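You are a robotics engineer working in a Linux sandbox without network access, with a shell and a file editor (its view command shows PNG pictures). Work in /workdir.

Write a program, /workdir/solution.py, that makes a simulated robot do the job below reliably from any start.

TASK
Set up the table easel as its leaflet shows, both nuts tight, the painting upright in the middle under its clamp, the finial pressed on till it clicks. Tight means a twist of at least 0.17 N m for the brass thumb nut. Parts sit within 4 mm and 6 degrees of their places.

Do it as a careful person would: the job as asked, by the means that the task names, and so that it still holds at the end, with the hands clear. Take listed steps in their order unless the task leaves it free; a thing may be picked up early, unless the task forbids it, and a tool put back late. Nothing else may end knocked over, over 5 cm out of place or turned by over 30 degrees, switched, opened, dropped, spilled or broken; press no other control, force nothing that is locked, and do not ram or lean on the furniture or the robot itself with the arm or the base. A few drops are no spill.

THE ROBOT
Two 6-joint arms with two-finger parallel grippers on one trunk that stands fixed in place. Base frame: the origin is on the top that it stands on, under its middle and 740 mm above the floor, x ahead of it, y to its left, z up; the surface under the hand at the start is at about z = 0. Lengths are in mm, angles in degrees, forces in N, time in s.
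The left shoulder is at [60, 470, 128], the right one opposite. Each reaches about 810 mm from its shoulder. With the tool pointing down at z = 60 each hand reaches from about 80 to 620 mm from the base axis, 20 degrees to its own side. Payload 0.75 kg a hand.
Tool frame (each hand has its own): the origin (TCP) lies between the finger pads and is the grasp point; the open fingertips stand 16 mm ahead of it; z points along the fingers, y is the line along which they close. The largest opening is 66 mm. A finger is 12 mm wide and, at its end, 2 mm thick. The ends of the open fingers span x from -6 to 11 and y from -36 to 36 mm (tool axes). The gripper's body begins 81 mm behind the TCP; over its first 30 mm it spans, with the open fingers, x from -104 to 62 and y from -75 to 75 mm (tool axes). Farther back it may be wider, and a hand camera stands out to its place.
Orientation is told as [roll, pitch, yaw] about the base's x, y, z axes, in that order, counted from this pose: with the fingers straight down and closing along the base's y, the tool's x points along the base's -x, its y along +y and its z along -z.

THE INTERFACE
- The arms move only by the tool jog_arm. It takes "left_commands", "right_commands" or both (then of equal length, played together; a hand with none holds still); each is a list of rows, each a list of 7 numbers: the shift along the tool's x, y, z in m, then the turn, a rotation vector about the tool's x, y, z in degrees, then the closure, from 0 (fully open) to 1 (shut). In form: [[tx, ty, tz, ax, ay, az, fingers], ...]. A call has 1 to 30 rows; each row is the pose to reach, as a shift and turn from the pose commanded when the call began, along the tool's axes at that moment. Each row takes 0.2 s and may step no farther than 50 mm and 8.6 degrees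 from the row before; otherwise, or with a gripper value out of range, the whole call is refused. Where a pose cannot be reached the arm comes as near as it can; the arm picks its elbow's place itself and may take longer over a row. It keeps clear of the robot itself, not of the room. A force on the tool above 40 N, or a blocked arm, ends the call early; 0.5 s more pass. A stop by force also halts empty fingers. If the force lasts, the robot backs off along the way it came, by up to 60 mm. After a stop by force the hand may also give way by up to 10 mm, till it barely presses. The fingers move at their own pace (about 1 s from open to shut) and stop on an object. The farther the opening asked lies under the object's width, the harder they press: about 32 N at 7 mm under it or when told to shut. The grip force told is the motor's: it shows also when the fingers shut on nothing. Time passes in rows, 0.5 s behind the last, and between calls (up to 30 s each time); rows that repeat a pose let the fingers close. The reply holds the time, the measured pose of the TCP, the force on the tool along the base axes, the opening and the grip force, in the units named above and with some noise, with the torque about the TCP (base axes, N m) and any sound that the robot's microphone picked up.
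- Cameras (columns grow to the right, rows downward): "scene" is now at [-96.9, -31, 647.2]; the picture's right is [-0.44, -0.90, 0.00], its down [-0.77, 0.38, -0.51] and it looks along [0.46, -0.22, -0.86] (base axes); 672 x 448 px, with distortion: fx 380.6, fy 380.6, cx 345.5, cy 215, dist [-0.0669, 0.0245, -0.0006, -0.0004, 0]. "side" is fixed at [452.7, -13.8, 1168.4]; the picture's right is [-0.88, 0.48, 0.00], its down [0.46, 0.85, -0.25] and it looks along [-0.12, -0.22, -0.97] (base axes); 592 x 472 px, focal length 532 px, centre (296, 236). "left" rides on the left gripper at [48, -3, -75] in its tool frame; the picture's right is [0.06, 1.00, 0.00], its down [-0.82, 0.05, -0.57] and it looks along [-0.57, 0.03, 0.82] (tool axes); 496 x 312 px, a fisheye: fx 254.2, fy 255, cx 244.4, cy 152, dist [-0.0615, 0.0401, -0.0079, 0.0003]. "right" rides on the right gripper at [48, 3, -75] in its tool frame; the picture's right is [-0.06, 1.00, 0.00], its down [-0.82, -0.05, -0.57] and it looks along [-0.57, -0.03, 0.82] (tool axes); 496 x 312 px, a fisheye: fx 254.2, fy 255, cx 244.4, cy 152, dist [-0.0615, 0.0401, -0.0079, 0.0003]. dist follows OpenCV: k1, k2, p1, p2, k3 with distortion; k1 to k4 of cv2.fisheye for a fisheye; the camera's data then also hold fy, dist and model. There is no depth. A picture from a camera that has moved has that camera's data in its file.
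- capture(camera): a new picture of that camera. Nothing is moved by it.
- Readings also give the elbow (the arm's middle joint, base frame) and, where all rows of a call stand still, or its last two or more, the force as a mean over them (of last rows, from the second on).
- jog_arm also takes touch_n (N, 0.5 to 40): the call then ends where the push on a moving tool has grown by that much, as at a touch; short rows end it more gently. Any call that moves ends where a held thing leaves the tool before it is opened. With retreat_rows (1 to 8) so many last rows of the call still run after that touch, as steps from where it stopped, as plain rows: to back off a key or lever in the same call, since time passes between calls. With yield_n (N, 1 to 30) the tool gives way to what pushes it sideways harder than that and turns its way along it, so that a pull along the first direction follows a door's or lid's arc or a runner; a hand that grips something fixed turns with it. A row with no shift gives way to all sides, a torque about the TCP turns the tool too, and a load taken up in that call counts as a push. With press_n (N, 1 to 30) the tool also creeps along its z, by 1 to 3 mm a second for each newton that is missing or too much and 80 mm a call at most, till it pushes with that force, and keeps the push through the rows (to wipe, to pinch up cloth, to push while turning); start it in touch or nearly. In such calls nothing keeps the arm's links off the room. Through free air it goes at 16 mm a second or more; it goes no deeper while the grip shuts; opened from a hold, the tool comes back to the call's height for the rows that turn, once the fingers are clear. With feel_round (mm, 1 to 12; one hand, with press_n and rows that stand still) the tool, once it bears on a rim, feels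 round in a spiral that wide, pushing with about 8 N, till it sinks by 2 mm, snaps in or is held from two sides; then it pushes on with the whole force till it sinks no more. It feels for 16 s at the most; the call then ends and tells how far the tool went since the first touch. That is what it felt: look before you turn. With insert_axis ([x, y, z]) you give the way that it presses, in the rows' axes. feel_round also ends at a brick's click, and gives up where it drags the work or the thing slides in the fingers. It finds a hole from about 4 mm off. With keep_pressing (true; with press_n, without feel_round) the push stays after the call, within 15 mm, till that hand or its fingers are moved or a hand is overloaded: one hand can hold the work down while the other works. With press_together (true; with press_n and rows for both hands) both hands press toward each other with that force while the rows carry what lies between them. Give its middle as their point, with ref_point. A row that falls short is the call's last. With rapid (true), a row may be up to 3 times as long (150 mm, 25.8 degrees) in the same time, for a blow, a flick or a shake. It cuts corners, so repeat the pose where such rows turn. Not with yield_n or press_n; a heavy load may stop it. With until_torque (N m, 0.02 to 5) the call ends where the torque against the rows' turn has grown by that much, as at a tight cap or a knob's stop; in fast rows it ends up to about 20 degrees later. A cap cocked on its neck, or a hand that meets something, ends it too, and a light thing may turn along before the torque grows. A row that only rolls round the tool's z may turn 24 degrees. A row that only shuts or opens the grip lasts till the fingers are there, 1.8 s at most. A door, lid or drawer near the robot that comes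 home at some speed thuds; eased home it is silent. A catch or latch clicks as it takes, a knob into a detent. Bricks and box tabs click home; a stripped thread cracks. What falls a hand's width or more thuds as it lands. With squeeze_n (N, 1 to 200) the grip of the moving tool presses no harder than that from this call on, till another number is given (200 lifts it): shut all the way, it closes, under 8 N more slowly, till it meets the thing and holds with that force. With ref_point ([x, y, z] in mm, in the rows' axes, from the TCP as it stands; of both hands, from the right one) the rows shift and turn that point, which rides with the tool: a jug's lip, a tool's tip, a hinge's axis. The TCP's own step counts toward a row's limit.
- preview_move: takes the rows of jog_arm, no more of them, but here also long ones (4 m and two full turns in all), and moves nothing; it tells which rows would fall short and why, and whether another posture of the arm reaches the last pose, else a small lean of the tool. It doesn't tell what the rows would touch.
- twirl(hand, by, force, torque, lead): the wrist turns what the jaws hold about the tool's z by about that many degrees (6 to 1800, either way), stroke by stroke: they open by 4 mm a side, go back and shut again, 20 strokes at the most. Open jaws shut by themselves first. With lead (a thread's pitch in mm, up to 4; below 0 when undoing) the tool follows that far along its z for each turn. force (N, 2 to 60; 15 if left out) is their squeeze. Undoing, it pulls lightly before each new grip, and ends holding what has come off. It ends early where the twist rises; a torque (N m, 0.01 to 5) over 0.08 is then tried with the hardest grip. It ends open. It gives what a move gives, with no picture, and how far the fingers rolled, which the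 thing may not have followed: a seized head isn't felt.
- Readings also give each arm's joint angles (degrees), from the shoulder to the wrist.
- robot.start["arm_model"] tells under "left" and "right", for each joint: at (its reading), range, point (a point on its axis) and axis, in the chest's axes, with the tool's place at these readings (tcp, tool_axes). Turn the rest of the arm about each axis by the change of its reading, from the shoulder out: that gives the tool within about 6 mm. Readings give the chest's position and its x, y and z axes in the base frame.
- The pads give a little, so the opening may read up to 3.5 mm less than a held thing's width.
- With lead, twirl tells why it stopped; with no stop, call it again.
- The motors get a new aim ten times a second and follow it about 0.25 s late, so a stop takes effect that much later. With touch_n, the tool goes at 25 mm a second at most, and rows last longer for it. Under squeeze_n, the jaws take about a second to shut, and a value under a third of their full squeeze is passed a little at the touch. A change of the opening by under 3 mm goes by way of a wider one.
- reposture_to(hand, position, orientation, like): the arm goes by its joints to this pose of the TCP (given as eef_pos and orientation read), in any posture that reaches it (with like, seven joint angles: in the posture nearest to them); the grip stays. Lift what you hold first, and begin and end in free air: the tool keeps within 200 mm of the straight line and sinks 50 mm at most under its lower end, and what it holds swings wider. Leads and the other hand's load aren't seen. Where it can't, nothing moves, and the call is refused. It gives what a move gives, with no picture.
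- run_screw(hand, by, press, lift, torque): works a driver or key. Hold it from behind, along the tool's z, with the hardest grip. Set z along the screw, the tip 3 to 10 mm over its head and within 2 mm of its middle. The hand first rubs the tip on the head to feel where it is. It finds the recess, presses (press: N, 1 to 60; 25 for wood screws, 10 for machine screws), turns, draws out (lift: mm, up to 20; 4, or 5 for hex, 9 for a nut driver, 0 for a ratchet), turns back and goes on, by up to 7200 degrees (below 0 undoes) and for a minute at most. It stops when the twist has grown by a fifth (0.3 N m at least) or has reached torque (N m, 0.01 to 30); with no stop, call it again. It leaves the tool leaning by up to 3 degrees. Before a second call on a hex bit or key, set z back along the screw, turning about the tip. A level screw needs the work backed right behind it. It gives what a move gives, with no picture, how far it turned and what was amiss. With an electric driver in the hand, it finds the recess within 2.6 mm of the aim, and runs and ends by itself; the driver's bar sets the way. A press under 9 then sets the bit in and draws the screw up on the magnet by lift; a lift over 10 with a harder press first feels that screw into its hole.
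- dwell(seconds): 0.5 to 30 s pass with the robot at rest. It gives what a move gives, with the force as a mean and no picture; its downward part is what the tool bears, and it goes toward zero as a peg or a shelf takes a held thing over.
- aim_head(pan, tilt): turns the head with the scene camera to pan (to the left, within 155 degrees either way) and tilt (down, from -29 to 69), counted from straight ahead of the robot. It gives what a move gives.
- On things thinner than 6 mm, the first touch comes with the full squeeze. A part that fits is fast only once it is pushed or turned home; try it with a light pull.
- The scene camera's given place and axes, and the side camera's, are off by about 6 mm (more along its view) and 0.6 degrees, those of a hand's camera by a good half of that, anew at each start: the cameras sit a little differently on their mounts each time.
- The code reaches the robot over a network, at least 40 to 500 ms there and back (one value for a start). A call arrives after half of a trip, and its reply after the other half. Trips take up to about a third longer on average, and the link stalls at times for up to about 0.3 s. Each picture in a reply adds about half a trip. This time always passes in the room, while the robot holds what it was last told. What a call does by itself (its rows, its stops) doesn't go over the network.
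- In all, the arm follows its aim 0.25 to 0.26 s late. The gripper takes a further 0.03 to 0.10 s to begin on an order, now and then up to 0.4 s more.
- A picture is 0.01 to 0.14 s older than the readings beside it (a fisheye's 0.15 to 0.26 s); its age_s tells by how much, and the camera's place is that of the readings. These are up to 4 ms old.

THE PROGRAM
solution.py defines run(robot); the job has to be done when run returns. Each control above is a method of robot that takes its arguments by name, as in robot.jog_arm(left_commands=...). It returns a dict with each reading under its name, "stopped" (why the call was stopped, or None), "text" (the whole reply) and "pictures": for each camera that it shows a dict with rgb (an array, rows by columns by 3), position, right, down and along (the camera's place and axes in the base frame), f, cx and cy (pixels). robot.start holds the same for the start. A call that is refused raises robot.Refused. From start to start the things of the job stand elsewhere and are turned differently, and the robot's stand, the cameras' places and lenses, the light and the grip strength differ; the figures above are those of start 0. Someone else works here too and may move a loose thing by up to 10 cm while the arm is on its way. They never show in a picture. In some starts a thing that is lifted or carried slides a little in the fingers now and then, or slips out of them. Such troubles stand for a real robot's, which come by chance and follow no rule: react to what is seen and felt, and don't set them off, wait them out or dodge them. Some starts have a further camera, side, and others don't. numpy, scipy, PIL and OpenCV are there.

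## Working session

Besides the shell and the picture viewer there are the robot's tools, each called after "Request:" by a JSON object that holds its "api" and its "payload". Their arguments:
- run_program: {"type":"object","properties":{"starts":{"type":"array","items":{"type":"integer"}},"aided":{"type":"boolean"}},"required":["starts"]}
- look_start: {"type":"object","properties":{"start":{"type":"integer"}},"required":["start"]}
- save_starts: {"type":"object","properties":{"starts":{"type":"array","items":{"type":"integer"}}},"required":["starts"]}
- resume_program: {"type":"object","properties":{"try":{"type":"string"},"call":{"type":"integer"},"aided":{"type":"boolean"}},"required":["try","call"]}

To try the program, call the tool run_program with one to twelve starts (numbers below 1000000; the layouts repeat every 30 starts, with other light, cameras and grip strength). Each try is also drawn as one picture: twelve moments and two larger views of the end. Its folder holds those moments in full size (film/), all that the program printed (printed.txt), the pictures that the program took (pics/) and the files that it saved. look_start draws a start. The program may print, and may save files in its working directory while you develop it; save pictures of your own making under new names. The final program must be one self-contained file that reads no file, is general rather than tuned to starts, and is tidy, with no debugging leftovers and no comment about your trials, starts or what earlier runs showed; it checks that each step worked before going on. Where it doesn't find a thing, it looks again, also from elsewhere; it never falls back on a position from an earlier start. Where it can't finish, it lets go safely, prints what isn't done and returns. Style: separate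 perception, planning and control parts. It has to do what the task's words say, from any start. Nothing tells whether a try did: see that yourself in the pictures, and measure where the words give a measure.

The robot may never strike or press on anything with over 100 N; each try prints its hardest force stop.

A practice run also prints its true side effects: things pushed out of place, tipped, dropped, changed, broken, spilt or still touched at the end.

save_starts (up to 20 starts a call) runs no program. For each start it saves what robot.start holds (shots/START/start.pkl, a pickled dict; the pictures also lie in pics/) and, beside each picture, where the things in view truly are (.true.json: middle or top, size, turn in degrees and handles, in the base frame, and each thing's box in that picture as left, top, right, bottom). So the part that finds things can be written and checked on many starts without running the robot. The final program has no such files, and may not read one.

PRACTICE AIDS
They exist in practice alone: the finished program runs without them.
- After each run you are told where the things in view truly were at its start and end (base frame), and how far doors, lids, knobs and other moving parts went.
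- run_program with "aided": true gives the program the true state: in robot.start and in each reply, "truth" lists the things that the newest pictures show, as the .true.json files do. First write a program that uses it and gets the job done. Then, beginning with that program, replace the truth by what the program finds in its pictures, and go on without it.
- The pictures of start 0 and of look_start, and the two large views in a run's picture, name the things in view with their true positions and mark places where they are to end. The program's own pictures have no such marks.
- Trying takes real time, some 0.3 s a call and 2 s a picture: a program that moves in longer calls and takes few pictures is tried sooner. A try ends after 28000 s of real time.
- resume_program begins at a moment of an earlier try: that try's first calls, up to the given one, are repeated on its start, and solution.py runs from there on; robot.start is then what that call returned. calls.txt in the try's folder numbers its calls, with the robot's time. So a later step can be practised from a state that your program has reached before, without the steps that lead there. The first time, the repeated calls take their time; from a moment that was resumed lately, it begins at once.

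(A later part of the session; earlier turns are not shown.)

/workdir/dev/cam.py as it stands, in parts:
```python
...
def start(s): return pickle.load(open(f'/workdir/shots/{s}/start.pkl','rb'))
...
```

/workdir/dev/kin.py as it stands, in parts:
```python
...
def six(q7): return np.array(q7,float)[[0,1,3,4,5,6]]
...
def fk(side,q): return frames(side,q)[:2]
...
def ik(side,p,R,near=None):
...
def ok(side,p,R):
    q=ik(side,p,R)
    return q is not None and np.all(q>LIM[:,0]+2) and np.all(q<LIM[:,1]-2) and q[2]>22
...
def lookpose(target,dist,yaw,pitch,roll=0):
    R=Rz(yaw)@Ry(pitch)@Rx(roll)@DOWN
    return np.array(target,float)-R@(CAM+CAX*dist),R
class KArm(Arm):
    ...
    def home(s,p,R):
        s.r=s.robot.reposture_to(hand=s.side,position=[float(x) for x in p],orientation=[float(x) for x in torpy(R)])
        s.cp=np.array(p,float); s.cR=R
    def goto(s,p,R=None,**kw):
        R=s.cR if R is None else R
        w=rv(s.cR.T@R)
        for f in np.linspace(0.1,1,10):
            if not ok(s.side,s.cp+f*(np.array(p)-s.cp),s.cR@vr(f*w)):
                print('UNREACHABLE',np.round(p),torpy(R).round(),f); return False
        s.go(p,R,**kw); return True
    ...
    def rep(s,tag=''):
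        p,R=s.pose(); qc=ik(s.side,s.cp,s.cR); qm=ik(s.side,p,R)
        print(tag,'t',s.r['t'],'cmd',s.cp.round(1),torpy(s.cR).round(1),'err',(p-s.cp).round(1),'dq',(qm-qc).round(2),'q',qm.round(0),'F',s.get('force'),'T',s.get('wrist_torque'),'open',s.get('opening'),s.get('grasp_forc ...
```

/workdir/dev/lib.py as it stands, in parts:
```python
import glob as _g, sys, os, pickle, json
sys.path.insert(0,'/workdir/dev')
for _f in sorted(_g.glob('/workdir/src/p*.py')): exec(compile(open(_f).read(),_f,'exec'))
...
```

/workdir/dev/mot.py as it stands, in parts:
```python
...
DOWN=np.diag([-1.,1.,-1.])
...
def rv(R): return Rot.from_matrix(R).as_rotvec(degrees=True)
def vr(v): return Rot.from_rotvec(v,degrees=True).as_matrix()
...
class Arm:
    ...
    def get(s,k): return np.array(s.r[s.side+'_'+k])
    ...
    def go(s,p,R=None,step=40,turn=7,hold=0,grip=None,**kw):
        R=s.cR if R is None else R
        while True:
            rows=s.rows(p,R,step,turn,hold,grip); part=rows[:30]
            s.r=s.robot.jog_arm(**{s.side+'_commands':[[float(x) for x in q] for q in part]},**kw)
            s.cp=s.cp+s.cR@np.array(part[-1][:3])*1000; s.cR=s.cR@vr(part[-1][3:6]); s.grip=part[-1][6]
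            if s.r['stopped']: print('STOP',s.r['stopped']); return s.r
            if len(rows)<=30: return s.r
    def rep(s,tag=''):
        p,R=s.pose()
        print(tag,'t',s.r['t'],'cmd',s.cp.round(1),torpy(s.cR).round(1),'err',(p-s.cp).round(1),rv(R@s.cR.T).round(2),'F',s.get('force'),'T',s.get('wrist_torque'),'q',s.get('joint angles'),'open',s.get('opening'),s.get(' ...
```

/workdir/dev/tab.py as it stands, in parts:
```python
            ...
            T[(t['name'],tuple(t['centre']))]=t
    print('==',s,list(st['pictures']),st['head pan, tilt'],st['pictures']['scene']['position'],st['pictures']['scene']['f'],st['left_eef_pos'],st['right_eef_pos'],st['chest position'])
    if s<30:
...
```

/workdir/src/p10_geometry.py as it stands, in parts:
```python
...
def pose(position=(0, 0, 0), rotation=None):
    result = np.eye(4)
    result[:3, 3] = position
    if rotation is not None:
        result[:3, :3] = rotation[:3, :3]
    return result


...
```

View /workdir/v/a.png

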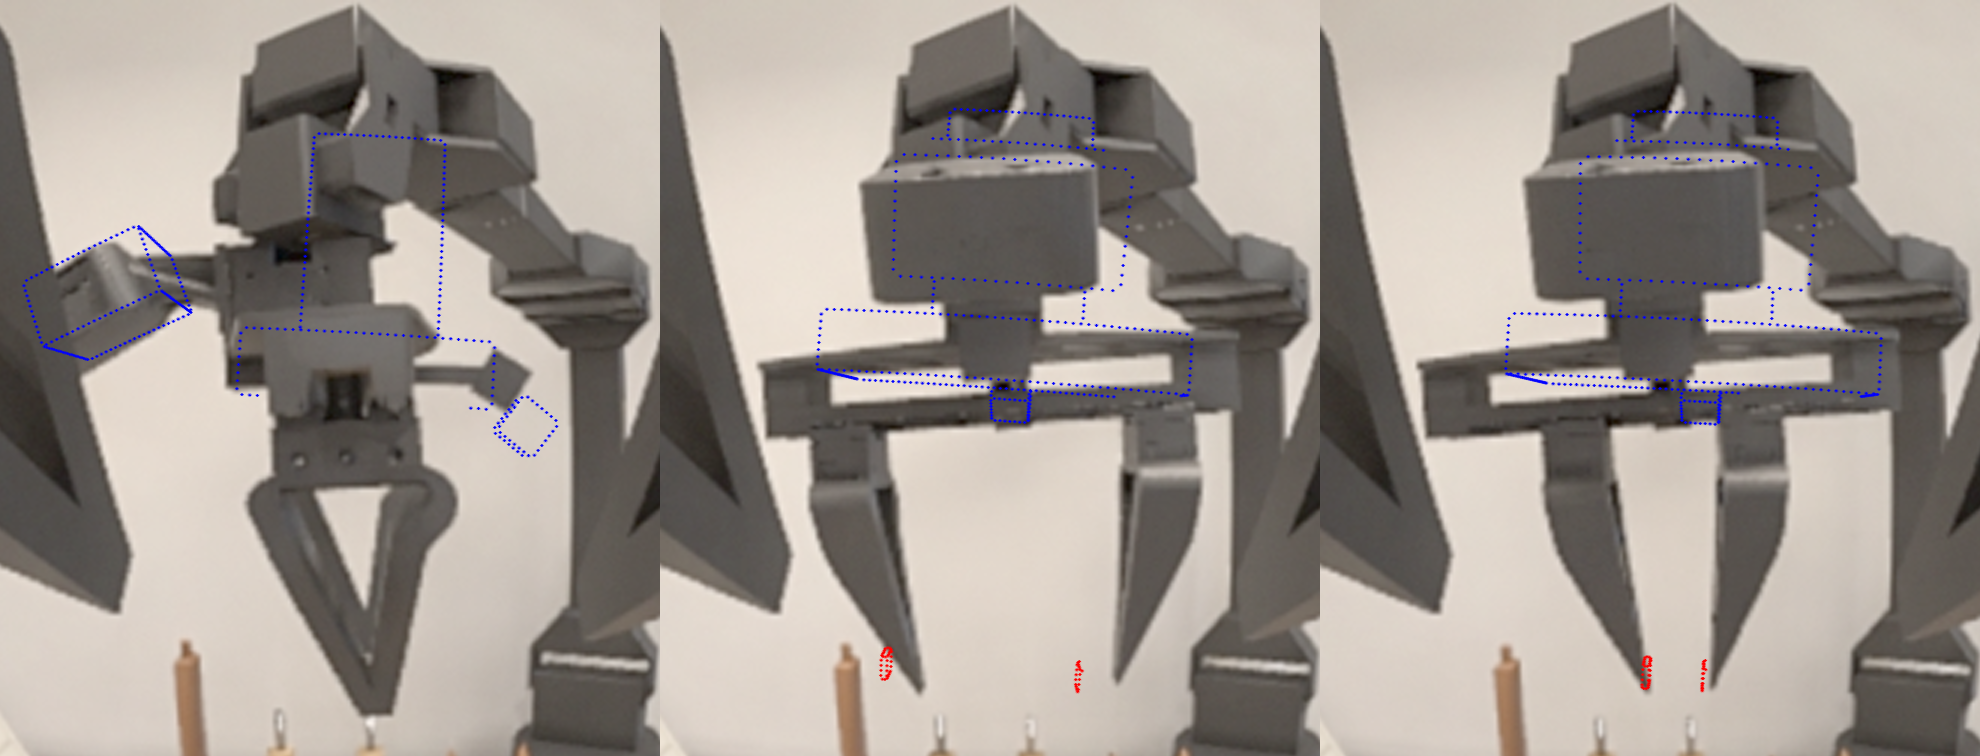

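```bash
cd /workdir; cat > solution.py <<'E'
import sys; sys.path.insert(0,'/workdir/dev')
from kin import *
import os,pickle
def run(robot):
    t0=time.time(); rng=np.random.default_rng(1)
    T={t['name']:t for t in robot.start['truth']} if isinstance(robot.start['truth'],list) else {t['name']:t for t in robot.start['truth']['things']}
    B=np.array(T['easel base']['centre'],float)
    a=KArm(robot,'right'); l=KArm(robot,'left')
    p,_=a.pose(); a.home([p[0],p[1],330],DOWN); l.home([390,400,300],DOWN)
    log=[]
    def shot(arm):
        r=robot.capture(camera=arm.side); arm.r=r
        log.append(dict(side=arm.side,pic=r['pictures'][arm.side],pose=arm.pose(),q=six(arm.get('joint angles')),qc=ik(arm.side,arm.cp,arm.cR),force=arm.get('force')))
    a.goto([B[0]-40,B[1],300],DOWN,hold=1)
    for i in range(4): a.go(a.cp); a.rep('still')
    for i in range(3): a.r=robot.dwell(seconds=1); a.rep('dwell')
    a.r=robot.dwell(seconds=10); a.rep('dwell10')
    for arm,n in ((a,36),(l,12)):
        k=0; tries=0
        while k<n and tries<20000:
            tries+=1
            yaw=rng.uniform(-110,130); pitch=rng.uniform(-35,30); roll=rng.uniform(-20,20)
            tgt=B+[rng.uniform(-50,50),rng.uniform(-50,50),0]
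            p,R=lookpose(tgt,rng.uniform(180,380),yaw,pitch,roll)
            if not ok(arm.side,p,R) or p[0]>380 or p[0]<120: continue
            if p[2]<(140 if (abs(p[1]-B[1])<50 and p[0]<B[0]+30) else 230): continue
            if p[1]<B[1]-80 and p[2]<250: continue
            w=rv(arm.cR.T@R)
            if np.linalg.norm(w)>110 and (k or arm is a): continue
            if not all(ok(arm.side,arm.cp+f*(p-arm.cp),arm.cR@vr(f*w)) for f in np.linspace(.1,1,10)): continue
            if abs(ik(arm.side,p,R)[3])>80: continue
            arm.goto(p,R,hold=2); shot(arm); k+=1
            if k%6==0:
                q=ik(arm.side,arm.cp,arm.cR); d=np.array([3,3,3,3,3,3.])*rng.choice([-1,1],6)
                if ok(arm.side,*fk(arm.side,q+d)) and fk(arm.side,q+d)[0][2]>130:
                    arm.go(*fk(arm.side,q+d)); arm.go(p,R,hold=2); shot(arm)
        if arm is a:
            a.goto([a.cp[0],a.cp[1],280]); a.home([300,-500,330],DOWN)
    pickle.dump(log,open('log.pkl','wb'))
    print(len(log),time.time()-t0)
E
```

```text
(no output)
```

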